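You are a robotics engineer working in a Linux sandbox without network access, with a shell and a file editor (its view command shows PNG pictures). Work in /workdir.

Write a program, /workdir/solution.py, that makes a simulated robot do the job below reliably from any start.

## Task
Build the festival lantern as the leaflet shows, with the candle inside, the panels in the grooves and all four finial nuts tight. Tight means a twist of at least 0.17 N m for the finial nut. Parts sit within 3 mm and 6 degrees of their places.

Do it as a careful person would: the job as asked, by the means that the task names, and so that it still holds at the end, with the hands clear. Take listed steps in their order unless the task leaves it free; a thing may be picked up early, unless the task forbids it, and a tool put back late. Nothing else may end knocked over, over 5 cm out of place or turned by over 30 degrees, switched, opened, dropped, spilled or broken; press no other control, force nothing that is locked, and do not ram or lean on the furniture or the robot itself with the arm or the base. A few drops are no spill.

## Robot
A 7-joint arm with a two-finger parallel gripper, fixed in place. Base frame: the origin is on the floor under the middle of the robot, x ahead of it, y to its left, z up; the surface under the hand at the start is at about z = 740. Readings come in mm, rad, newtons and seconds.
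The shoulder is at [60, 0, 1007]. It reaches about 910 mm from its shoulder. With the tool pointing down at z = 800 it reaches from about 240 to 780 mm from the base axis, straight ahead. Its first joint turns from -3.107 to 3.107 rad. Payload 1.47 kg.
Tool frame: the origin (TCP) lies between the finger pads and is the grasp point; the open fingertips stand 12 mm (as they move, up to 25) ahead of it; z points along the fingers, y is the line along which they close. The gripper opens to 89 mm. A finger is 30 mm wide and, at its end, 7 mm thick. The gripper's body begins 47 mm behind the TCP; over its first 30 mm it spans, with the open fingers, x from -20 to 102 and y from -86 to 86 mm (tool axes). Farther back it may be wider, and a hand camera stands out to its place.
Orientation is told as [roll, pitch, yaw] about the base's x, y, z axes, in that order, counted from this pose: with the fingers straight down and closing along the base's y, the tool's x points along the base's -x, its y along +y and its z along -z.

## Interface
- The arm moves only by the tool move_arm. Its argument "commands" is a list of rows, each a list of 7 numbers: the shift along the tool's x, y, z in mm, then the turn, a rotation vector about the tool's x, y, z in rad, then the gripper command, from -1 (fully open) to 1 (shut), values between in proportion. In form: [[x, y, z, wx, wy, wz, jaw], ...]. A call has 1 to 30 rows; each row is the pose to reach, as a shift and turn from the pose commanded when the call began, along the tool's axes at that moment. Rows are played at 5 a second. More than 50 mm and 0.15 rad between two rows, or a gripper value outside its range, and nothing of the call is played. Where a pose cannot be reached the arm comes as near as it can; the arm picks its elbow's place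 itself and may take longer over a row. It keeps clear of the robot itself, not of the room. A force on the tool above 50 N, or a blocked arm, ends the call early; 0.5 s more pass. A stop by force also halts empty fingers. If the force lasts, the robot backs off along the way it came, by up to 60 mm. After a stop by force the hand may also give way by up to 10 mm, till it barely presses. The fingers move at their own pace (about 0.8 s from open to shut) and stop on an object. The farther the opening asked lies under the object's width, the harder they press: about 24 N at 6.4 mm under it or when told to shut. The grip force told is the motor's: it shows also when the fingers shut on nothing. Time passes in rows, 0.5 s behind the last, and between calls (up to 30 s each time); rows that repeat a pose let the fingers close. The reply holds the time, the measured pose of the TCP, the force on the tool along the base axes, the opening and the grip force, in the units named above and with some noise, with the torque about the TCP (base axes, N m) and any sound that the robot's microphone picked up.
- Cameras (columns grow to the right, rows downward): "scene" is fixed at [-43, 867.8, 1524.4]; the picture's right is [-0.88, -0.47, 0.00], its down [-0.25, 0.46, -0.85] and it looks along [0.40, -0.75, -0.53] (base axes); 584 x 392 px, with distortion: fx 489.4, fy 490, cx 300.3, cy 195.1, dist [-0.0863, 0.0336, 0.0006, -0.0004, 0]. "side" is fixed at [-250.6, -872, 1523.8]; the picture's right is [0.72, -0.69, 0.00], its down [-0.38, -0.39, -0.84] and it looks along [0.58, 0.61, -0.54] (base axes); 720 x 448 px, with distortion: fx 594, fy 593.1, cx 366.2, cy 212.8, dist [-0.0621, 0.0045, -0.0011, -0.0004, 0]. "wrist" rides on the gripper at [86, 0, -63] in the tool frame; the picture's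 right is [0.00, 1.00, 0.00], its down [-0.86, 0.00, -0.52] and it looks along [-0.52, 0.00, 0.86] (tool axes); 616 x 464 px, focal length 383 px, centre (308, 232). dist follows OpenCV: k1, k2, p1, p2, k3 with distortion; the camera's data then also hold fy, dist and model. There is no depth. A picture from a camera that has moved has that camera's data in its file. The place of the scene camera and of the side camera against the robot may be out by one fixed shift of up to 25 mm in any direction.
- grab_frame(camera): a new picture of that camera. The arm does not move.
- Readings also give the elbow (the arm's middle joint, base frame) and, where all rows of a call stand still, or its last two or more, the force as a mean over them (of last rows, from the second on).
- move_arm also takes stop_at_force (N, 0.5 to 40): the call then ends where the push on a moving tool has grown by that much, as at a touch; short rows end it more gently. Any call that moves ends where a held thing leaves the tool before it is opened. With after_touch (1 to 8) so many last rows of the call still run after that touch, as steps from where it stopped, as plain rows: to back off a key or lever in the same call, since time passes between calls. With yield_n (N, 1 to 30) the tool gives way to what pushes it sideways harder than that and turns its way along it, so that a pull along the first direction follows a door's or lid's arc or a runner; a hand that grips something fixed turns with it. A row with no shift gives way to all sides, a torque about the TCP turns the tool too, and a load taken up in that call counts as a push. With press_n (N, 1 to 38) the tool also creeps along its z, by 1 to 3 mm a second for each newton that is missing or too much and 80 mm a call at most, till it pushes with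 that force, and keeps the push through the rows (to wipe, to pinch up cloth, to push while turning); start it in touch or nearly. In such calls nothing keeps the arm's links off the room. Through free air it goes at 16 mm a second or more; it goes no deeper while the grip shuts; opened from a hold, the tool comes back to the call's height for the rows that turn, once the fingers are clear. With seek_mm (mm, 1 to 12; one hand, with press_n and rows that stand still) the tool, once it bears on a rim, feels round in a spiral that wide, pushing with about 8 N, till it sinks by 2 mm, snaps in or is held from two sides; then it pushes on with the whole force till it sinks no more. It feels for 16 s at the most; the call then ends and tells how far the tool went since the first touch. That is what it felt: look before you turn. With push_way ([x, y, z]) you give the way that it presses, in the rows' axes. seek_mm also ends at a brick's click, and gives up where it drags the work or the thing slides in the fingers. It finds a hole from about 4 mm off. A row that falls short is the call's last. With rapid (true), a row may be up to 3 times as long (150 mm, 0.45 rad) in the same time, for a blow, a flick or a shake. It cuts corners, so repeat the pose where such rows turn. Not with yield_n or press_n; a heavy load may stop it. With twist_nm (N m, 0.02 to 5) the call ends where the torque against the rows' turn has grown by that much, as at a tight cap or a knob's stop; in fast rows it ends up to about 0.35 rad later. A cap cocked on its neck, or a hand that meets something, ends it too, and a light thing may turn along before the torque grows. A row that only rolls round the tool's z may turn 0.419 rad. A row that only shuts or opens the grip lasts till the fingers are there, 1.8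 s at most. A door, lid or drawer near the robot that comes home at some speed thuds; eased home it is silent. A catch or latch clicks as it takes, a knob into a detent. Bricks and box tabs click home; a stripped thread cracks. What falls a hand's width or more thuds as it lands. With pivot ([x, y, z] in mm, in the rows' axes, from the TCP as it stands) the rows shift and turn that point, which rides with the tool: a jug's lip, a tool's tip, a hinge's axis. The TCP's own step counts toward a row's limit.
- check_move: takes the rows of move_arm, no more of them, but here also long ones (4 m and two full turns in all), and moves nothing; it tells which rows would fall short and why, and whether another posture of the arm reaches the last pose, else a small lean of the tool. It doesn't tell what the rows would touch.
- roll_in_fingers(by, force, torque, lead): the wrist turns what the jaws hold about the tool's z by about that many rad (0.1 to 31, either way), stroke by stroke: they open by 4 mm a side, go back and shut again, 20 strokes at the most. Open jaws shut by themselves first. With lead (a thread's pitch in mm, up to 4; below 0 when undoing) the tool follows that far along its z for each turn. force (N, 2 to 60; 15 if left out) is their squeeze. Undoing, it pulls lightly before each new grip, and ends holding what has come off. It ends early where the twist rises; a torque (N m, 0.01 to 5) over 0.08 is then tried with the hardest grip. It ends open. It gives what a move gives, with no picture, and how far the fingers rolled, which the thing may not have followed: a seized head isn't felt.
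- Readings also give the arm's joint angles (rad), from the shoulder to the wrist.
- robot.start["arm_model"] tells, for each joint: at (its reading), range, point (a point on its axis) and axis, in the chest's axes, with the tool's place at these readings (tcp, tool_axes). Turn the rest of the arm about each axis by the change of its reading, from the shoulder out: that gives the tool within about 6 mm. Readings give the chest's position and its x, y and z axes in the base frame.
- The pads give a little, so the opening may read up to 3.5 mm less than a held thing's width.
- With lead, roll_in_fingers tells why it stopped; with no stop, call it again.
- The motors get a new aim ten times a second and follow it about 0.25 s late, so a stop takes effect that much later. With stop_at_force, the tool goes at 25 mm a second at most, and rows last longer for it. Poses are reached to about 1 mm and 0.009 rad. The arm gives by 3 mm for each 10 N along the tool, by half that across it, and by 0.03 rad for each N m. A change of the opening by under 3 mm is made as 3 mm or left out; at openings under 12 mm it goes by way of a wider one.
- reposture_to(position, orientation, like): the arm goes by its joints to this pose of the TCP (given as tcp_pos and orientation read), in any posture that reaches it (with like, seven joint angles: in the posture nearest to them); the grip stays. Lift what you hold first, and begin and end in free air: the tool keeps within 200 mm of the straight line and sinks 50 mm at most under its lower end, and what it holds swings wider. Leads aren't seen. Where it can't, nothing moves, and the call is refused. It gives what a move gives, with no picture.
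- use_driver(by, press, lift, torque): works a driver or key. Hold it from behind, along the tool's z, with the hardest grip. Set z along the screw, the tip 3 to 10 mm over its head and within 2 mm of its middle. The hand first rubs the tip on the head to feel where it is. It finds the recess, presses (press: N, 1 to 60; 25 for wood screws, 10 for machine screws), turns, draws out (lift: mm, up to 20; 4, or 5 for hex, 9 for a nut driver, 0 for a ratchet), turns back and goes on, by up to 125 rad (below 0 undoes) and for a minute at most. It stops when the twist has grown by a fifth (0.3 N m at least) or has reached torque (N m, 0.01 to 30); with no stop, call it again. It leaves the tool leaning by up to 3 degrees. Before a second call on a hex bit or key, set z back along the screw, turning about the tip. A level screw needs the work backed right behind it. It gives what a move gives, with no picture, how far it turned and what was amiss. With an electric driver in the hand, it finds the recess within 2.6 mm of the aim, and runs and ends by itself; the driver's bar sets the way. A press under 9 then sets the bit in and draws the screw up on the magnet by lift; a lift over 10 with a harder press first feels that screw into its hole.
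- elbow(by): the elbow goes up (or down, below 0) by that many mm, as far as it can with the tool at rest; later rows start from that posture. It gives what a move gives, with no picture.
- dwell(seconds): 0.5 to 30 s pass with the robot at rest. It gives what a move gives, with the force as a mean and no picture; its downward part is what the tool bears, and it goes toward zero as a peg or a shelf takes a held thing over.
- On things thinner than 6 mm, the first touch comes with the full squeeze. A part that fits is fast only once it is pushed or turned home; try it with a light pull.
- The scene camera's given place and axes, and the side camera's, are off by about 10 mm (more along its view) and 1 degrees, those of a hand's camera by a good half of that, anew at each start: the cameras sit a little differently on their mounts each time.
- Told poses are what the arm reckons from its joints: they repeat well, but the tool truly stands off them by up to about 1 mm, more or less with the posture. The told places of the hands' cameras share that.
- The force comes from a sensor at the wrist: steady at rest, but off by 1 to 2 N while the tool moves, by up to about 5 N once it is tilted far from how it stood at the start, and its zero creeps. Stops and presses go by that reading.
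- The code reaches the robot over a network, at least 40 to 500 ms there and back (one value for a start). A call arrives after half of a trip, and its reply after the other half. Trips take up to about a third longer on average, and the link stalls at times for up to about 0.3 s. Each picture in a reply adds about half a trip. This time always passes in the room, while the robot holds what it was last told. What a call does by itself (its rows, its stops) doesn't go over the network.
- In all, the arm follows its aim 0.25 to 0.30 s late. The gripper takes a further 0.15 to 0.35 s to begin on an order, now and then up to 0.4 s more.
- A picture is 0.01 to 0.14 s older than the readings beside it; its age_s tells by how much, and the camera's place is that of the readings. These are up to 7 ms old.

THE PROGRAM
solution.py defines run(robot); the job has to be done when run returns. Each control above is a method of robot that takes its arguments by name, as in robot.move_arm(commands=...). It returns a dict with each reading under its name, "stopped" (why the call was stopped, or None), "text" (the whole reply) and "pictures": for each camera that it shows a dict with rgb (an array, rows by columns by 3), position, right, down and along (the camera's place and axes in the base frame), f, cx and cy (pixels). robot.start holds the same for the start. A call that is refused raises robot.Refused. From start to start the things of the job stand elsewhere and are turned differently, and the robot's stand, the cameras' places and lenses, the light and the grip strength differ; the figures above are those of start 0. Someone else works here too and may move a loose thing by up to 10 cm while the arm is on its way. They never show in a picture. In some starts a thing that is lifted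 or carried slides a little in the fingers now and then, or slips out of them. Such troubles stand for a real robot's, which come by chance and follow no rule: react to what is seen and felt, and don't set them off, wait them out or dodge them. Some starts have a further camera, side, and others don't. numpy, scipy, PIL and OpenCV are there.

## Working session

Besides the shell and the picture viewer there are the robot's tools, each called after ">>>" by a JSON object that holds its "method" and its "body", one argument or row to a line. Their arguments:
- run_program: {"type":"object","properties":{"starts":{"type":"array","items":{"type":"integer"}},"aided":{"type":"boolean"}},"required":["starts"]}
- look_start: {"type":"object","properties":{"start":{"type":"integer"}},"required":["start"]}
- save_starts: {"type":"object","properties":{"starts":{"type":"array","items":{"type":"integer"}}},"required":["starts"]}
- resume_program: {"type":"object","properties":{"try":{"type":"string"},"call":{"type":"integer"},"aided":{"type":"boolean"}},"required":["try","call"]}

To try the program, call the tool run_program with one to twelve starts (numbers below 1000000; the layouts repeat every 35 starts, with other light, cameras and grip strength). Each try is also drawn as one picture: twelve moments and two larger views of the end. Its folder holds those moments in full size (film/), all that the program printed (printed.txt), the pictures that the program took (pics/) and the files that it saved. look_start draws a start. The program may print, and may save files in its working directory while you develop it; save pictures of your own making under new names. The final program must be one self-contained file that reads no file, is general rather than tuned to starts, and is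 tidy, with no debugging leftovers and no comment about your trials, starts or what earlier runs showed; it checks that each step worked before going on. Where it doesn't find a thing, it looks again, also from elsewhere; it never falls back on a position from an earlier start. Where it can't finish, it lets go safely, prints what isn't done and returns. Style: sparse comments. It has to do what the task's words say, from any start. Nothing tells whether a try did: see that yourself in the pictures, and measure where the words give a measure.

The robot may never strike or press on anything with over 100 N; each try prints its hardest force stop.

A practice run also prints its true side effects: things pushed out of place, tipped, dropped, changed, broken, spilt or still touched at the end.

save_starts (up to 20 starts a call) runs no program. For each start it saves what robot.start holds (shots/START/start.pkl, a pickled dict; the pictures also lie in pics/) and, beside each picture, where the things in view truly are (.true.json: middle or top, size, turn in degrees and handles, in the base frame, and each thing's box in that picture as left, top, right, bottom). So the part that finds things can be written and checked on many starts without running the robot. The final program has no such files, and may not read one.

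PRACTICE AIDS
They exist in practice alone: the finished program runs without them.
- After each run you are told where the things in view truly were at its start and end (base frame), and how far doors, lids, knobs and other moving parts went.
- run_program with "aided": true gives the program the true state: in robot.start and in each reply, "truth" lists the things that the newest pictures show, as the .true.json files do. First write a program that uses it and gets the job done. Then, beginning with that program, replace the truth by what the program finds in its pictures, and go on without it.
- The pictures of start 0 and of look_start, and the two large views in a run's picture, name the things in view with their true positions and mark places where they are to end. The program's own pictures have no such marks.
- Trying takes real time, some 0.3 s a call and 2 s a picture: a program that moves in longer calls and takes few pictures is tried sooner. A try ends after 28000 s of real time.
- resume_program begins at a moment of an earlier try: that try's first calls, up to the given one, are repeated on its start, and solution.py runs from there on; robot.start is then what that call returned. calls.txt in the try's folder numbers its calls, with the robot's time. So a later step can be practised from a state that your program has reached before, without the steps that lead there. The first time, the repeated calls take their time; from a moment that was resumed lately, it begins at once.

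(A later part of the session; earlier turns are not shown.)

```bash
cd /workdir; cat runs/021_start9/log.txt | cut -c1-230 | grep -v recheck
```

```text
[51s c34] calibrated [-4.6 -5.9  8. ] [-0.3 -0.7 -0.2]
[51s c34] survey 11 base (549.9,464.0,740.0 y17.8 t0) leaflet(682,560) roof(401,642) post rack(236,516) nut board(779,162) panel rack(662,327) post(215,471) post(191,537) post(281,495) post(257,561) panel(724,370) panel(683,341) p
[77s c42] take base (549.9,464.0,786.4 y17.8 t180) leave (489.9,416.0,786.4 y17.8 t180) early 0 gap 46.8 grip 28.2
[82s c44]   lower True high -0.1 [490.3 415.9 786.3] [  0.1  -0.7 -11.2] gap 46.8
[94s c53] examine 14 base (490.0,415.9,740.0 y17.8 t0) [490.  415.9 810.5] TRUE [490.0, 416.0, 810.0] y-72.0 t0
[102s c59] examine 16 candle (357.5,364.6,740.0 y0.0 t0) [357.5 364.6 764. ] TRUE [357.0, 364.0, 774.0] y21.0 t0
[117s c66] take candle (357.5,364.6,780.1 y75.0 t180) leave (490.0,415.9,802.1 y17.8 t180) early 0 gap 38.1 grip 28.0
[122s c70]   lantern 18 (490.0,415.9,740.0 y17.8 t0) d0.1 share 0.88/476
[133s c73]   lower True high 0.2 [490.1 416.  802.3] [-0.1 -0.7  0.2] gap 38.1
[133s c73] in 0.2 bias [0. 0. 0.]
[145s c82] examine 20 post (214.5,472.6,752.0 y-159.7 t0) [214.5 472.6 802. ] TRUE [214.0, 472.0, 802.0] y-160.0 t0
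[159s c89] take post (214.5,472.6,834.0 y110.3 t180) leave (550.3,384.8,844.0 y17.8 t180) early 0 gap 20.1 grip 27.9
[164s c93]   lantern 22 (489.7,415.9,740.0 y17.7 t0) d0.3 share 0.98/267
[177s c96]   lower True high -0.4 [550.5 385.2 843.6] [ 0.3 -1.2  0.4] gap 20.1
[177s c96] in -0.4 bias [0. 0. 0.]
[189s c105] examine 24 post (280.6,496.5,752.0 y24.3 t0) [280.6 496.5 802. ] TRUE [280.0, 496.0, 802.0] y20.0 t0
[205s c112] take post (280.6,496.5,834.0 y-155.7 t180) leave (521.0,476.3,844.0 y17.8 t180) early 0 gap 20.4 grip 28.3
[211s c116]   lantern 26 (489.9,416.4,740.0 y17.7 t0) d0.6 share 0.84/186
[224s c119]   lower True high 0.6 [521.  476.1 844.6] [ 0.4 -0.8  0.7] gap 20.1
[224s c119] in 0.6 bias [0. 0. 0.]
[235s c128] examine 28 post (190.3,538.2,752.0 y112.3 t0) [190.3 538.2 802. ] TRUE [190.0, 537.0, 802.0] y110.0 t0
[250s c135] take post (190.3,538.2,834.0 y22.3 t180) leave (458.9,355.5,844.0 y-72.2 t180) early 0 gap 20.1 grip 28.1
[256s c139]   lantern 30 (489.7,415.8,740.0 y17.8 t0) d0.3 share 0.88/227
[268s c142]   lower True high -0.1 [459.2 355.7 843.9] [ 0.  -0.6  0.9] gap 20.1
[268s c142] in -0.1 bias [0. 0. 0.]
[281s c151] examine 32 post (256.6,561.9,752.0 y-67.7 t0) [256.6 561.9 802. ] TRUE [256.0, 562.0, 802.0] y-70.0 t0
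[295s c158] take post (256.6,561.9,834.0 y112.3 t180) leave (429.6,446.9,844.0 y107.8 t180) early 0 gap 20.1 grip 27.7
[300s c162]   lantern 34 (489.5,416.7,740.0 y17.8 t0) d0.9 share 0.74/190
[313s c165]   lower True high -0.1 [429.7 447.  843.9] [ 0.  -0.9  0.7] gap 20.1
[313s c165] in -0.1 bias [0. 0. 0.]
[326s c174] examine 36 panel (599.0,281.7,752.0 y125.5 t0) [599.  281.7 799. ] TRUE [599.0, 282.0, 799.0] y-55.0 t1
[340s c181] take panel (599.0,281.7,831.5 y-54.5 t180) leave (504.6,370.2,846.5 y17.8 t180) early 0 gap 2.7 grip 25.1
[346s c185]   lantern 38 (490.1,415.8,740.0 y17.6 t0) d0.5 share 0.81/289
[358s c188]   lower True high -0.5 [505.1 370.8 846. ] [ 0.3 -1.1  0.6] gap 2.7
[358s c188] in -0.5 bias [0. 0. 0.]
[370s c197] examine 40 panel (637.9,309.7,752.0 y125.6 t0) [637.9 309.7 799. ] TRUE [638.0, 310.0, 799.0] y-54.0 t3
[384s c204] take panel (637.9,309.7,831.5 y-54.4 t180) leave (475.3,461.6,846.5 y17.8 t180) early 0 gap 2.7 grip 25.5
[389s c208]   lantern 42 (489.9,416.7,740.0 y17.9 t0) d0.9 share 0.88/277
[402s c211]   lower True high -0.3 [475.6 462.2 846.2] [-0.3 -1.1  0.9] gap 2.7
[402s c211] in -0.3 bias [0. 0. 0.]
[413s c220] examine 44 panel (678.4,338.7,752.0 y126.0 t0) [678.4 338.7 799. ] TRUE [678.0, 338.0, 799.0] y-54.0 t1
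[427s c227] take panel (678.4,338.7,831.5 y-54.0 t180) leave (444.3,401.2,846.5 y107.8 t180) early 0 gap 2.7 grip 25.1
[434s c231]   lantern 46 (490.0,416.2,740.0 y18.0 t0) d0.5 share 0.81/268
[447s c234]   lower True high -0.1 [444.8 401.9 846.4] [ 0.5 -1.   0.9] gap 2.7
[447s c234] in -0.1 bias [0. 0. 0.]
[460s c243] examine 48 panel (719.1,368.1,752.0 y126.2 t0) [719.1 368.1 799. ] TRUE [719.0, 368.0, 799.0] y-54.0 t0
[472s c249] take panel (720.6,369.2,843.2 y36.2 t160) leave (537.3,431.1,858.2 y17.8 t160) early 45 gap 82.8 grip 27.0
[476s c253]   lantern 50 (490.4,416.5,740.0 y17.6 t0) d0.9 share 0.92/107
[484s c255]   lower False high 44.4 [537.1 431.4 902.6] [ 0.2 -0.9  0.2] gap 82.8
[484s c255] in 44.4 bias [0. 0. 0.]
[500s c262]   lower False high 0.5 [536.8 431.  885.7] [ 0.  -2.4  7.1] gap 0.0
[501s c263] excess -inf
[501s c263] !! SETBACK in install the panel isn't down in its seat (535.9,430.7,892.7 y17.9 t180) gap 0.0
[531s c286]   lantern 57 (490.1,416.1,740.0 y17.9 t0) d0.4 share 0.82/434
[548s c298]   locate 61 panel (540.4,432.4,765.5 y-71.9 t3) [538.1 431.  812.4] TRUE [535.0, 430.0, 814.0] y-72.0 t0
[548s c298] survey 61 base (490.0,415.9,740.0 y17.8 t0) leaflet(682,560) roof(404,642) post rack(236,516) nut board(782,165) panel rack(656,324) nut(791,270) nut(743,180) nut(464,276) nut(569,96) panel*(540,432)
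[563s c304]   measure 63 None None
[580s c316]   locate 67 panel (539.2,420.5,766.7 y-72.2 t0) [539.1 420.6 813.7] TRUE [535.0, 430.0, 814.0] y-72.0 t0
[590s c322]   measure 69 None None
[590s c322] !! SETBACK in examine the panel isn't where it was (539.2,420.5,950.3 y107.8 t180) gap 88.7
[614s c343]   lantern 76 (490.1,416.1,740.0 y17.8 t0) d0.3 share 0.88/401
[634s c355]   locate 80 panel (551.7,435.2,766.5 y-72.4 t10) [543.3 433.5 812.7] TRUE [535.0, 430.0, 814.0] y-72.0 t0
[634s c355] survey 80 base (490.0,415.9,740.0 y17.8 t0) leaflet(682,560) roof(401,642) post rack(236,516) nut board(779,162) panel rack(656,324) nut(464,279) nut(791,270) nut(743,180) nut(569,99) panel*(552,435)
[659s c367]   locate 84 panel (550.1,446.5,769.1 y107.7 t12) [541.  443.2 815.1] TRUE [535.0, 430.0, 814.0] y-72.0 t0
[659s c367] examine 84 panel (550.1,446.5,769.1 y107.7 t12) [541.  443.2 815.1] TRUE [535.0, 430.0, 814.0] y-72.0 t0
[677s c374] !! SETBACK in take the fingers didn't get the panel (530.7,440.3,846.2 y107.7 t171) gap 21.9
[706s c397]   lantern 92 (489.7,416.0,740.0 y17.8 t0) d0.3 share 0.84/390
[726s c409]   locate 96 panel (546.6,432.2,765.7 y-72.2 t7) [541.3 431.  812.4] TRUE [536.0, 430.0, 814.0] y-72.0 t0
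[726s c409] survey 96 base (490.0,415.9,740.0 y17.8 t0) leaflet(682,560) roof(404,642) post rack(236,516) nut board(779,162) panel rack(656,324) nut(743,180) nut(791,270) nut(464,279) nut(569,96) panel*(547,432)
[751s c421]   locate 100 panel (538.2,404.4,764.1 y103.9 t12) [538.7 413.8 810.1] TRUE [536.0, 430.0, 814.0] y-72.0 t0
[751s c421] examine 100 panel (538.2,404.4,764.1 y103.9 t12) [538.7 413.8 810.1] TRUE [536.0, 430.0, 814.0] y-72.0 t0
[769s c428] take panel (539.8,417.3,842.3 y103.3 t177) leave (536.6,427.5,846.2 y107.8 t169) early 0 gap 3.6 grip 25.0
[774s c432]   lantern 102 (489.7,418.7,740.0 y14.4 t0) d6.6 share 0.84/203
[784s c439]   lantern 104 (489.4,418.5,740.0 y14.4 t0) d6.2 share 0.83/394
[793s c443]   lower True high 101.3 [537.2 427.8 947.5] [ 0.  -1.4  0.4] gap 2.7
[798s c446]   lower True high 84.1 [539.6 427.8 930.3] [3.8 0.1 0.2] gap 3.2
[801s c449]   lower True high 84.2 [538.8 428.  930.4] [ 1.7 -1.1  0.8] gap 3.2
[804s c452]   lower True high 84.2 [538.9 428.4 930.4] [ 2.5 -1.4  0.2] gap 3.2
[806s c455]   lower True high 83.0 [535.1 427.  929.2] [4.1 0.4 0. ] gap 3.2
[810s c458]   lower True high 82.3 [534.2 426.2 928.5] [ 2.6 -1.2  0.7] gap 3.2
[812s c461]   lower True high 82.4 [536.4 426.8 928.6] [ 0.1 -2.1  1. ] gap 2.7
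[815s c464]   lower True high 82.1 [539.  427.  928.3] [ 0.4 -1.5  1.5] gap 2.7
[818s c467]   lower True high 82.3 [539.4 428.6 928.5] [ 0.3 -1.6  0.7] gap 2.7
[821s c470]   lower True high 82.5 [538.1 430.2 928.7] [-0.2 -1.2  1.1] gap 2.7
[824s c473]   lower True high 82.7 [536.4 430.  928.9] [ 0.3 -1.5  0.9] gap 2.7
[827s c476]   lower True high 82.5 [535.7 429.9 928.7] [ 0.9 -1.7  0.9] gap 2.7
[830s c479]   lower True high 82.6 [534.5 428.8 928.8] [ 0.3 -1.5  1.3] gap 2.7
[833s c482]   lower True high 82.4 [534.  428.7 928.6] [ 0.  -2.   1.6] gap 2.7
[836s c485]   lower True high 81.6 [534.2 426.1 927.8] [ 0.6 -1.7  1. ] gap 2.7
[839s c488]   lower True high 81.3 [534.5 424.4 927.5] [ 0.7 -1.6  0.8] gap 2.7
[842s c491]   lower True high 80.8 [536.2 423.8 927. ] [ 0.1 -1.8  0.8] gap 2.7
[845s c494]   lower True high 80.9 [537.5 424.7 927.1] [ 0.1 -1.2  1.1] gap 2.7
[848s c497]   lower True high 80.8 [538.5 425.8 927. ] [-0.2 -1.6  0.4] gap 2.7
[849s c498] !! SETBACK in feel_in the panel doesn't go in (537.5,425.4,930.0 y104.3 t169) gap 2.7
[874s c520]   lantern 111 (484.7,420.7,740.0 y17.8 t0) d9.1 share 0.89/516
[874s c520]   lantern 111 (407.4,635.7,740.0 y8.0 t0) d238.5 share 0.26/60
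[874s c520]   lantern 111 (407.8,636.3,740.0 y97.4 t0) d321.7 share 0.16/31
[874s c520]   lantern 111 (407.1,635.8,740.0 y-171.9 t0) d351.5 share 0.23/52
[874s c520]   lantern 111 (407.2,635.8,740.0 y-82.0 t0) d332.5 share 0.23/50
[874s c520]   lantern 111 (459.6,469.5,740.0 y11.6 t0) d62.0 share 0.08/44
[874s c520]   lantern 111 (459.1,470.9,740.0 y102.9 t0) d153.7 share 0.13/71
[874s c520]   lantern 111 (458.7,471.1,740.0 y-167.2 t0) d191.6 share 0.11/60
[874s c520]   lantern 111 (459.6,465.3,740.0 y-78.5 t0) d151.8 share 0.12/67
[874s c520]   lantern 111 (490.2,386.6,740.0 y43.4 t0) d65.1 share 0.13/76
[874s c520]   lantern 111 (491.0,385.7,740.0 y133.9 t0) d147.4 share 0.12/69
[874s c520]   lantern 111 (490.7,386.0,740.0 y-136.3 t0) d162.6 share 0.12/66
[874s c520]   lantern 111 (491.0,385.7,740.0 y-46.1 t0) d98.9 share 0.13/78
[874s c520]   lantern 111 (408.0,635.7,740.0 y8.3 t0) d237.8 share 0.27/79
[874s c520] !! SETBACK in survey the lantern isn't to be seen (358.4,-426.0,1179.5 y-54.8 t149) gap 2.7
[897s c541]   lantern 118 (485.0,420.6,740.0 y17.9 t0) d8.9 share 0.81/442
[897s c541]   lantern 118 (405.3,636.8,740.0 y5.8 t0) d242.4 share 0.10/23
[897s c541]   lantern 118 (402.7,635.2,740.0 y98.6 t0) d323.3 share 0.26/69
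[897s c541]   lantern 118 (398.9,635.3,740.0 y-172.6 t0) d356.1 share 0.17/44
[897s c541]   lantern 118 (398.7,635.2,740.0 y-82.4 t0) d335.0 share 0.18/45
[897s c541]   lantern 118 (465.0,448.1,740.0 y11.9 t0) d41.2 share 0.08/42
[897s c541]   lantern 118 (466.8,444.3,740.0 y104.1 t0) d127.2 share 0.11/58
[897s c541]   lantern 118 (463.8,448.9,740.0 y-164.9 t0) d173.7 share 0.12/58
[897s c541]   lantern 118 (465.1,447.7,740.0 y-76.0 t0) d131.6 share 0.11/53
[897s c541]   lantern 118 (485.5,391.8,740.0 y17.3 t0) d30.1 share 0.21/117
[897s c541]   lantern 118 (487.3,385.2,740.0 y108.7 t0) d131.3 share 0.21/126
[897s c541]   lantern 118 (485.9,391.6,740.0 y-161.5 t0) d161.3 share 0.19/101
[897s c541]   lantern 118 (485.2,392.2,740.0 y-72.6 t0) d118.2 share 0.20/112
[897s c541]   lantern 118 (496.0,386.5,740.0 y108.0 t0) d131.6 share 0.33/203
[897s c541] !! SETBACK in survey the lantern isn't to be seen (-91.7,497.8,1180.0 y107.0 t149) gap 2.7
[924s c562]   lantern 125 (484.9,420.6,740.0 y17.9 t0) d9.1 share 0.88/449
[924s c562]   lantern 125 (406.1,637.2,740.0 y6.1 t0) d242.3 share 0.19/36
[924s c562]   lantern 125 (408.0,638.4,740.0 y95.3 t0) d321.4 share 0.14/23
[924s c562]   lantern 125 (408.5,638.6,740.0 y-175.2 t0) d354.4 share 0.13/24
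[924s c562]   lantern 125 (408.5,638.6,740.0 y-85.2 t0) d337.0 share 0.13/24
[924s c562]   lantern 125 (463.5,457.5,740.0 y18.9 t0) d51.5 share 0.14/72
[924s c562]   lantern 125 (464.5,455.0,740.0 y108.3 t0) d141.9 share 0.15/85
[924s c562]   lantern 125 (461.8,456.5,740.0 y-160.4 t0) d179.0 share 0.17/91
[924s c562]   lantern 125 (464.5,455.4,740.0 y-72.7 t0) d136.5 share 0.16/85
[924s c562]   lantern 125 (499.6,377.5,740.0 y49.6 t0) d80.9 share 0.10/48
[924s c562]   lantern 125 (500.2,377.9,740.0 y142.8 t0) d162.6 share 0.09/48
[924s c562]   lantern 125 (499.5,377.8,740.0 y-130.2 t0) d167.8 share 0.09/45
[924s c562]   lantern 125 (499.4,378.3,740.0 y-39.3 t0) d101.5 share 0.08/41
[924s c562]   lantern 125 (471.1,461.1,740.0 y-161.0 t0) d174.3 share 0.26/137
[924s c562] !! SETBACK in survey the lantern isn't to be seen (427.7,-422.3,1179.7 y-49.2 t149) gap 2.7
[950s c583]   lantern 132 (484.7,420.7,740.0 y17.8 t0) d9.2 share 0.86/475
[950s c583]   lantern 132 (410.6,637.2,740.0 y7.3 t0) d239.4 share 0.13/31
[950s c583]   lantern 132 (410.4,636.3,740.0 y98.3 t0) d321.7 share 0.26/69
[950s c583]   lantern 132 (412.1,636.6,740.0 y-174.2 t0) d350.4 share 0.16/43
[950s c583]   lantern 132 (411.1,636.6,740.0 y-82.8 t0) d332.7 share 0.20/51
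[950s c583]   lantern 132 (468.8,463.4,740.0 y11.7 t0) d52.1 share 0.17/85
[950s c583]   lantern 132 (468.8,463.1,740.0 y102.0 t0) d142.4 share 0.16/84
[950s c583]   lantern 132 (468.9,462.7,740.0 y-168.0 t0) d178.5 share 0.17/85
[950s c583]   lantern 132 (468.8,463.5,740.0 y-78.2 t0) d147.0 share 0.14/73
[950s c583]   lantern 132 (484.5,394.2,740.0 y17.6 t0) d28.4 share 0.26/157
[950s c583]   lantern 132 (484.9,392.8,740.0 y107.6 t0) d122.7 share 0.25/156
[950s c583]   lantern 132 (486.7,388.1,740.0 y-162.2 t0) d164.1 share 0.24/141
[950s c583]   lantern 132 (485.6,390.6,740.0 y-72.5 t0) d119.7 share 0.22/136
[950s c583]   lantern 132 (491.0,401.0,740.0 y17.9 t0) d21.1 share 0.40/226
[950s c583] !! SETBACK in survey the lantern isn't to be seen (77.1,499.4,1180.0 y87.9 t149) gap 2.7
[964s c586]   lower True high -0.4 [336.9 364.1 818.8] [ 0.2 -1.1  0.2] gap 2.7
[966s c588] set down (338.7,366.0,740.0 y52.7 t0)
```

```bash
cd /workdir; cat runs/021_start1/log.txt | cut -c1-200 | grep -v recheck | awk '/examine .* roof/{f=1} f' | sed 's/ TRUE/ T/'
```

```text
[519s c277] examine 54 roof (461.8,635.2,740.0 y58.0 t0) [461.8 635.2 767.5] T [462.0, 635.0, 767.0] y-32.0 t0
[532s c284] take roof (461.1,634.5,791.1 y43.0 t170) leave (502.1,409.0,913.1 y49.0 t170) early 0 gap 22.9 grip 27.9
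[542s c289]   lower True high 20.5 [502.6 409.3 933.6] [ 0.2 -0.5 -0.2] gap 22.9
[548s c292]   lower True high 20.9 [506.  406.7 934. ] [-0.8 -0.7  0.2] gap 22.9
[554s c295]   lower True high 20.4 [502.  408.7 933.5] [-0.5 -0.6 -0.3] gap 22.9
[560s c298]   lower True high 20.8 [503.4 409.1 933.9] [-0.5 -0.5 -0.1] gap 22.9
[566s c301]   lower True high 20.7 [502.6 410.1 933.8] [-0.2 -0.4  0. ] gap 22.9
[572s c304]   lower True high 21.0 [501.5 410.2 934.1] [-0.5 -0.7  0.7] gap 22.9
[577s c307]   lower True high 20.8 [500.9 409.2 933.9] [ 0.  -0.4  0. ] gap 22.9
[583s c310]   lower True high 20.8 [501.6 408.1 933.9] [-0.8 -1.   1.2] gap 22.9
[589s c313]   lower True high 20.8 [502.5 407.4 933.9] [-0.5 -0.5  0.2] gap 22.9
[595s c316]   lower True high 20.9 [504.4 408.9 934. ] [-0.5 -0.6  0.2] gap 22.9
[601s c319]   lower True high 20.8 [504.1 409.9 933.9] [-0.6 -0.6  0.2] gap 22.9
[607s c322]   lower True high 20.8 [502.8 410.6 933.9] [-0.5 -0.3  0.3] gap 22.9
[613s c325]   lower True high 20.9 [501.5 411.2 934. ] [ 0.  -0.6  0.1] gap 22.9
[619s c328]   lower True high 20.9 [500.1 410.2 934. ] [-0.1  0.2  0. ] gap 22.9
[625s c331]   lower True high 20.6 [498.7 409.7 933.7] [-0.4 -0.3  0.2] gap 22.9
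[631s c334]   lower True high 20.6 [498.5 407.8 933.7] [0.  0.1 0. ] gap 22.9
[637s c337]   lower True high 20.9 [499.3 407.6 934. ] [-0.5 -0.2  0.1] gap 22.9
[643s c340]   lower True high 20.8 [500.3 406.8 933.9] [-0.7 -0.3  0.2] gap 22.9
[649s c343]   lower True high 20.7 [501.3 405.9 933.8] [ 0.  -0.1 -0.1] gap 22.9
[654s c346]   lower True high 20.7 [502.2 406.2 933.8] [-0.2  0.1  0.2] gap 22.9
[660s c349]   lower True high 20.8 [503.4 407.2 933.9] [-0.3 -0.3  0.8] gap 22.9
[662s c350] !! SETBACK in feel_in the roof doesn't go in (503.1,406.8,956.2 y48.9 t170) gap 22.9
[676s c354]   lower True high 1.7 [447.  247.7 792.8] [-0.2 -0.3  0.5] gap 22.9
[678s c356] set down (447.3,248.2,740.0 y62.7 t0)
[706s c379]   lantern 62 (502.9,409.7,740.0 y63.9 t0) d0.3 share 0.85/426
[721s c391] survey 66 base (502.7,409.7,740.0 y64.0 t0) leaflet(750,504) roof(449,249) post rack(284,519) nut board(836,156) panel rack(689,240) nut(515,135) nut(782,33) nut(752,15) nut(611,72)
[736s c397]   lantern 68 (502.9,409.6,740.0 y64.1 t0) d0.4 share 0.91/410
[743s c403] examine 70 roof (448.0,249.2,740.0 y60.5 t0) [448.  249.2 767.5] T [448.0, 249.0, 767.0] y-30.0 t0
[757s c410] stop: stopped in row 4: the held thing left the tool; the commanded pose is now the measured one
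[757s c410] !! SETBACK in take the roof has left the fingers (449.6,249.5,819.3 y15.7 t180) gap 0.0
[758s c411] stop: stopped in row 3: the held thing left the tool; the commanded pose is now the measured one
[758s c411] !! SETBACK in travel a move was stopped in row 3: the held thing left the tool; the commanded pose is now the measured one (448.5,249.3,867.2 y15.7 t180) gap 0.0
[783s c434]   lantern 78 (503.0,409.6,740.0 y64.0 t0) d0.4 share 0.89/514
[801s c446] survey 82 base (502.7,409.7,740.0 y64.0 t0) leaflet(750,504) roof(449,249) post rack(284,519) nut board(833,153) panel rack(689,240) nut(752,15) nut(782,33) nut(515,132) nut(608,72)
[812s c452]   lantern 84 (502.9,409.7,740.0 y64.1 t0) d0.4 share 0.92/415
[820s c458] examine 86 roof (448.3,249.0,740.0 y60.8 t0) [448.3 249.  767.5] T [448.0, 249.0, 767.0] y-29.0 t0
[833s c465] take roof (448.3,249.0,791.0 y15.8 t180) leave (502.7,409.7,913.0 y19.0 t180) early 0 gap 22.3 grip 27.6
[845s c470]   lower True high 0.4 [503.1 409.7 913.4] [-0.2 -0.2 -0.8] gap 22.3
[845s c470] in 0.4 bias [0. 0. 0.]
[860s c479] examine 89 nut (514.7,131.7,740.3 y0.0 t0) [514.7 131.7 752.3] T [515.0, 132.0, 752.0] y-101.0 t0
[881s c485] take nut (514.7,131.7,768.3 y15.0 t180) leave (438.5,387.6,901.7 y49.0 t180) early 0 gap 24.1 grip 28.4
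[889s c489]   lantern 91 (503.3,410.1,740.0 y64.0 t0) d0.8 share 1.00/237
[895s c491]   lower True high 0.1 [438.4 387.7 901.8] [-0.2  0.1 -0.5] gap 24.1
[895s c491] in 0.1 bias [0. 0. 0.]
[962s c495] roll 17.994 [439.1, 387.5, 898.7] None None
[1030s c498] roll 17.994 [438.7, 387.6, 895.2] None None
[1084s c501] roll 4.381 [438.5, 387.8, 896.7] the twist at the wrist rose to the torque asked for None
[1106s c504] roll 1.501 [437.9, 387.8, 896.9] None None
[1118s c507] roll 1.501 [438.5, 387.7, 895.7] None None
[1123s c509] !! SETBACK in tighten the nut doesn't get tight (439.0,387.4,896.0 y49.0 t180) gap 36.5
[1154s c532]   lantern 98 (502.9,409.4,740.0 y63.7 t0) d0.8 share 0.84/387
[1169s c544] survey 102 base (502.7,409.7,740.0 y64.0 t0) leaflet(750,504) post rack(287,519) nut board(833,153) panel rack(689,240) nut(782,30) nut(752,12) nut(611,72)
[1197s c549] roll 0.175 [438.5, 388.1, 901.4] the twist at the wrist rose to the torque asked for None
[1208s c552] roll 1.501 [438.3, 387.6, 901.4] None None
[1224s c555] roll 0.035 [438.7, 388.3, 900.7] the twist at the wrist rose to the torque asked for None
[1234s c561]   lower True high 0.2 [438.4 388.1 915.9] [-0.5  0.1  0. ] gap 0.0
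[1235s c562] excess 0.2
[1248s c570] examine 104 nut (610.9,69.5,740.5 y0.0 t0) [610.9  69.5 752.5] T [611.0, 69.0, 752.0] y-72.0 t0
[1271s c577] stop: stopped in row 4: the held thing left the tool; the commanded pose is now the measured one
[1271s c577] !! SETBACK in take the nut has left the fingers (611.0,69.5,793.7 y0.0 t180) gap 0.0
[1299s c600]   lantern 112 (502.9,409.4,740.0 y63.6 t0) d0.9 share 0.66/303
[1314s c612] survey 116 base (502.7,409.7,740.0 y64.0 t0) leaflet(750,504) post rack(284,519) nut board(833,153) panel rack(689,240) nut(782,30) nut(752,15) nut(611,72)
[1330s c618] examine 118 nut (610.8,73.0,740.4 y0.0 t0) [610.8  73.  752.4] T [611.0, 73.0, 752.0] y-76.0 t0
[1352s c625] take nut (610.8,73.0,768.4 y15.0 t180) leave (566.8,431.8,901.7 y34.0 t180) early 0 gap 24.1 grip 28.1
[1357s c629]   lantern 120 (502.3,409.6,740.0 y63.9 t0) d0.5 share 0.68/163
[1363s c631]   lower True high 5.6 [566.8 431.9 907.3] [ 0.  -0.1 -1.5] gap 24.1
[1367s c634]   lower True high 7.6 [569.6 428.7 909.3] [-0.2  0.2 -0.2] gap 24.1
[1372s c637]   lower True high 6.0 [566.8 431.8 907.7] [-0.2  0.3 -1.4] gap 24.1
[1376s c640]   lower True high 6.4 [567.6 431.8 908.1] [-0.5  0.6 -1. ] gap 24.1
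[1381s c643]   lower True high 6.7 [567.5 432.3 908.4] [-0.6 -0.2 -0.9] gap 24.1
[1386s c646]   lower True high 4.9 [566.6 432.  906.6] [-1.4 -2.4 -0.8] gap 24.1
[1391s c649]   lower True high 0.5 [566.4 431.6 902.2] [ 0.   0.  -0.2] gap 24.1
[1391s c649] in 0.5 bias [-0.7  0.   0. ]
[1459s c653] roll 17.994 [566.8, 431.2, 898.8] None None
[1527s c656] roll 17.994 [566.9, 431.5, 895.6] None None
[1587s c659] roll 7.994 [568.1, 432.1, 895.6] None None
[1602s c662] roll 0.017 [566.3, 431.5, 896.2] the twist at the wrist rose to the torque asked for None
[1620s c665] roll 1.501 [566.9, 431.7, 896.2] None None
[1637s c668] roll 0.017 [566.4, 431.6, 896.5] the twist at the wrist rose to the torque asked for None
[1646s c674]   lower False high -0.3 [566.4 432.6 915.4] [-1.5 -0.9  4. ] gap 0.0
[1647s c675] excess -inf
[1647s c675] !! SETBACK in tighten the nut binds before it is down (565.7,431.8,923.1 y34.2 t180) gap 0.0
[1676s c697]   lantern 127 (503.1,409.8,740.0 y63.8 t0) d0.6 share 0.78/323
[1691s c709] survey 131 base (502.7,409.7,740.0 y64.0 t0) leaflet(750,504) post rack(287,519) nut board(833,153) panel rack(689,240) nut(782,30) nut(752,12)
[1743s c714] roll 3.176 [566.7, 431.6, 900.7] the twist at the wrist rose to the torque asked for None
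[1763s c717] roll 1.501 [566.8, 431.2, 900.8] None None
[1780s c720] roll 0.017 [565.9, 432.1, 900.9] the twist at the wrist rose to the torque asked for None
[1789s c726]   lower False high -0.1 [567.  431.8 915.6] [0.4 0.3 3.4] gap 0.0
[1790s c727] excess -inf
[1790s c727] !! SETBACK in tighten the nut binds before it is down (566.4,431.5,923.8 y-26.0 t180) gap 0.0
[1815s c750]   lantern 138 (502.9,409.7,740.0 y63.8 t0) d0.6 share 0.84/380
[1834s c762] survey 142 base (502.7,409.7,740.0 y64.0 t0) leaflet(750,504) post rack(287,519) nut board(833,153) panel rack(689,240) nut(782,33) nut(752,15)
[1871s c767] roll -6.283 [566.8, 432.1, 901.9] None None
[1947s c770] roll 14.329 [567.0, 431.3, 900.1] None None
[2022s c773] roll 14.329 [567.3, 431.5, 899.6] None None
[2068s c776] roll 7.994 [566.4, 432.4, 899.4] None None
[2084s c779] roll 0.017 [566.6, 431.4, 898.9] the twist at the wrist rose to the torque asked for None
[2100s c782] roll 0.663 [567.1, 431.1, 898.9] the twist at the wrist rose to the torque asked for None
[2110s c788]   lower True high 0.3 [566.3 432.4 916. ] [-0.1  0.5 -0.2] gap 0.0
[2111s c789] excess 0.3
[2124s c797] examine 144 nut (755.0,12.8,739.7 y0.0 t0) [755.   12.8 751.7] T [755.0, 13.0, 752.0] y3.0 t0
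[2143s c804] take nut (755.0,12.8,767.7 y30.0 t180) leave (480.5,473.9,901.7 y79.0 t180) early 0 gap 24.1 grip 27.9
[2151s c808]   lantern 146 (503.0,409.1,740.0 y63.2 t0) d1.7 share 0.71/161
[2157s c810]   lower True high -0.3 [480.7 473.6 901.4] [1.2 0.1 0.1] gap 24.1
[2157s c810] in -0.3 bias [-0.7  0.   0. ]
[2225s c815] roll 17.994 [481.1, 473.9, 899.6] None None
[2294s c818] roll 17.994 [481.0, 474.4, 896.7] None None
[2326s c821] roll 2.251 [480.6, 473.9, 896.8] the twist at the wrist rose to the torque asked for None
[2337s c824] roll 1.501 [480.7, 474.2, 896.5] None None
[2356s c827] roll 0.855 [479.6, 474.1, 896.7] the twist at the wrist rose to the torque asked for None
[2367s c833]   lower True high -0.1 [480.1 474.1 915.6] [-0.5  0.2 -0.2] gap 0.0
[2368s c834] excess -0.1
[2383s c843] examine 148 nut (787.6,36.9,758.0 y-30.0 t138) [783.6  29.9 749.1] T [783.0, 30.0, 750.0] y114.0 t138
[2402s c851] take nut (783.5,29.7,768.9 y-120.0 t170) leave (528.9,206.0,765.4 y170.3 t142) early 5 gap 23.2 grip 28.0
[2420s c855]   lower True high 3.7 [529.1 205.9 769.1] [-1.3  0.9 -1. ] gap 23.2
[2422s c857] set down (526.3,206.4,752.0 y-99.7 t90)
[2438s c865] examine 151 nut (526.9,202.6,750.6 y-105.0 t90) [515.3 205.7 750.6] T [516.0, 206.0, 752.0] y79.0 t90
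[2456s c872] take nut (516.3,205.5,767.6 y165.0 t180) leave (527.6,206.2,764.6 y170.3 t132) early 5 gap 23.5 grip 28.2
[2470s c876]   lower True high 3.4 [527.6 206.4 768. ] [-1.5  1.1 -1.1] gap 23.5
[2473s c878] set down (522.4,207.1,745.1 y-99.7 t42)
[2486s c886] examine 154 nut (530.8,210.2,740.9 y0.0 t0) [530.8 210.2 752.9] T [531.0, 210.0, 752.0] y115.0 t0
[2505s c893] take nut (530.8,210.2,768.9 y30.0 t180) leave (524.8,345.5,901.7 y79.0 t180) early 0 gap 24.1 grip 27.3
[2510s c897]   lantern 156 (502.9,410.4,740.0 y63.9 t0) d0.8 share 0.93/216
[2516s c899]   lower True high 0.9 [524.6 345.6 902.6] [-0.3  1.  -0.8] gap 24.1
[2516s c899] in 0.9 bias [-0.7  0.   0. ]
[2583s c903] roll 17.994 [524.5, 346.2, 898.9] None None
[2651s c906] roll 17.994 [524.7, 346.3, 896.7] None None
[2711s c909] roll 7.994 [523.3, 347.3, 896.5] None None
[2729s c912] roll 0.035 [523.8, 345.1, 896.4] the twist at the wrist rose to the torque asked for None
[2743s c915] roll 0.017 [523.9, 345.5, 896.5] the twist at the wrist rose to the torque asked for None
[2752s c921]   lower True high 0.1 [524.  345.5 915.8] [-0.5  1.1 -0.4] gap 0.0
[2753s c922] excess 0.1
```

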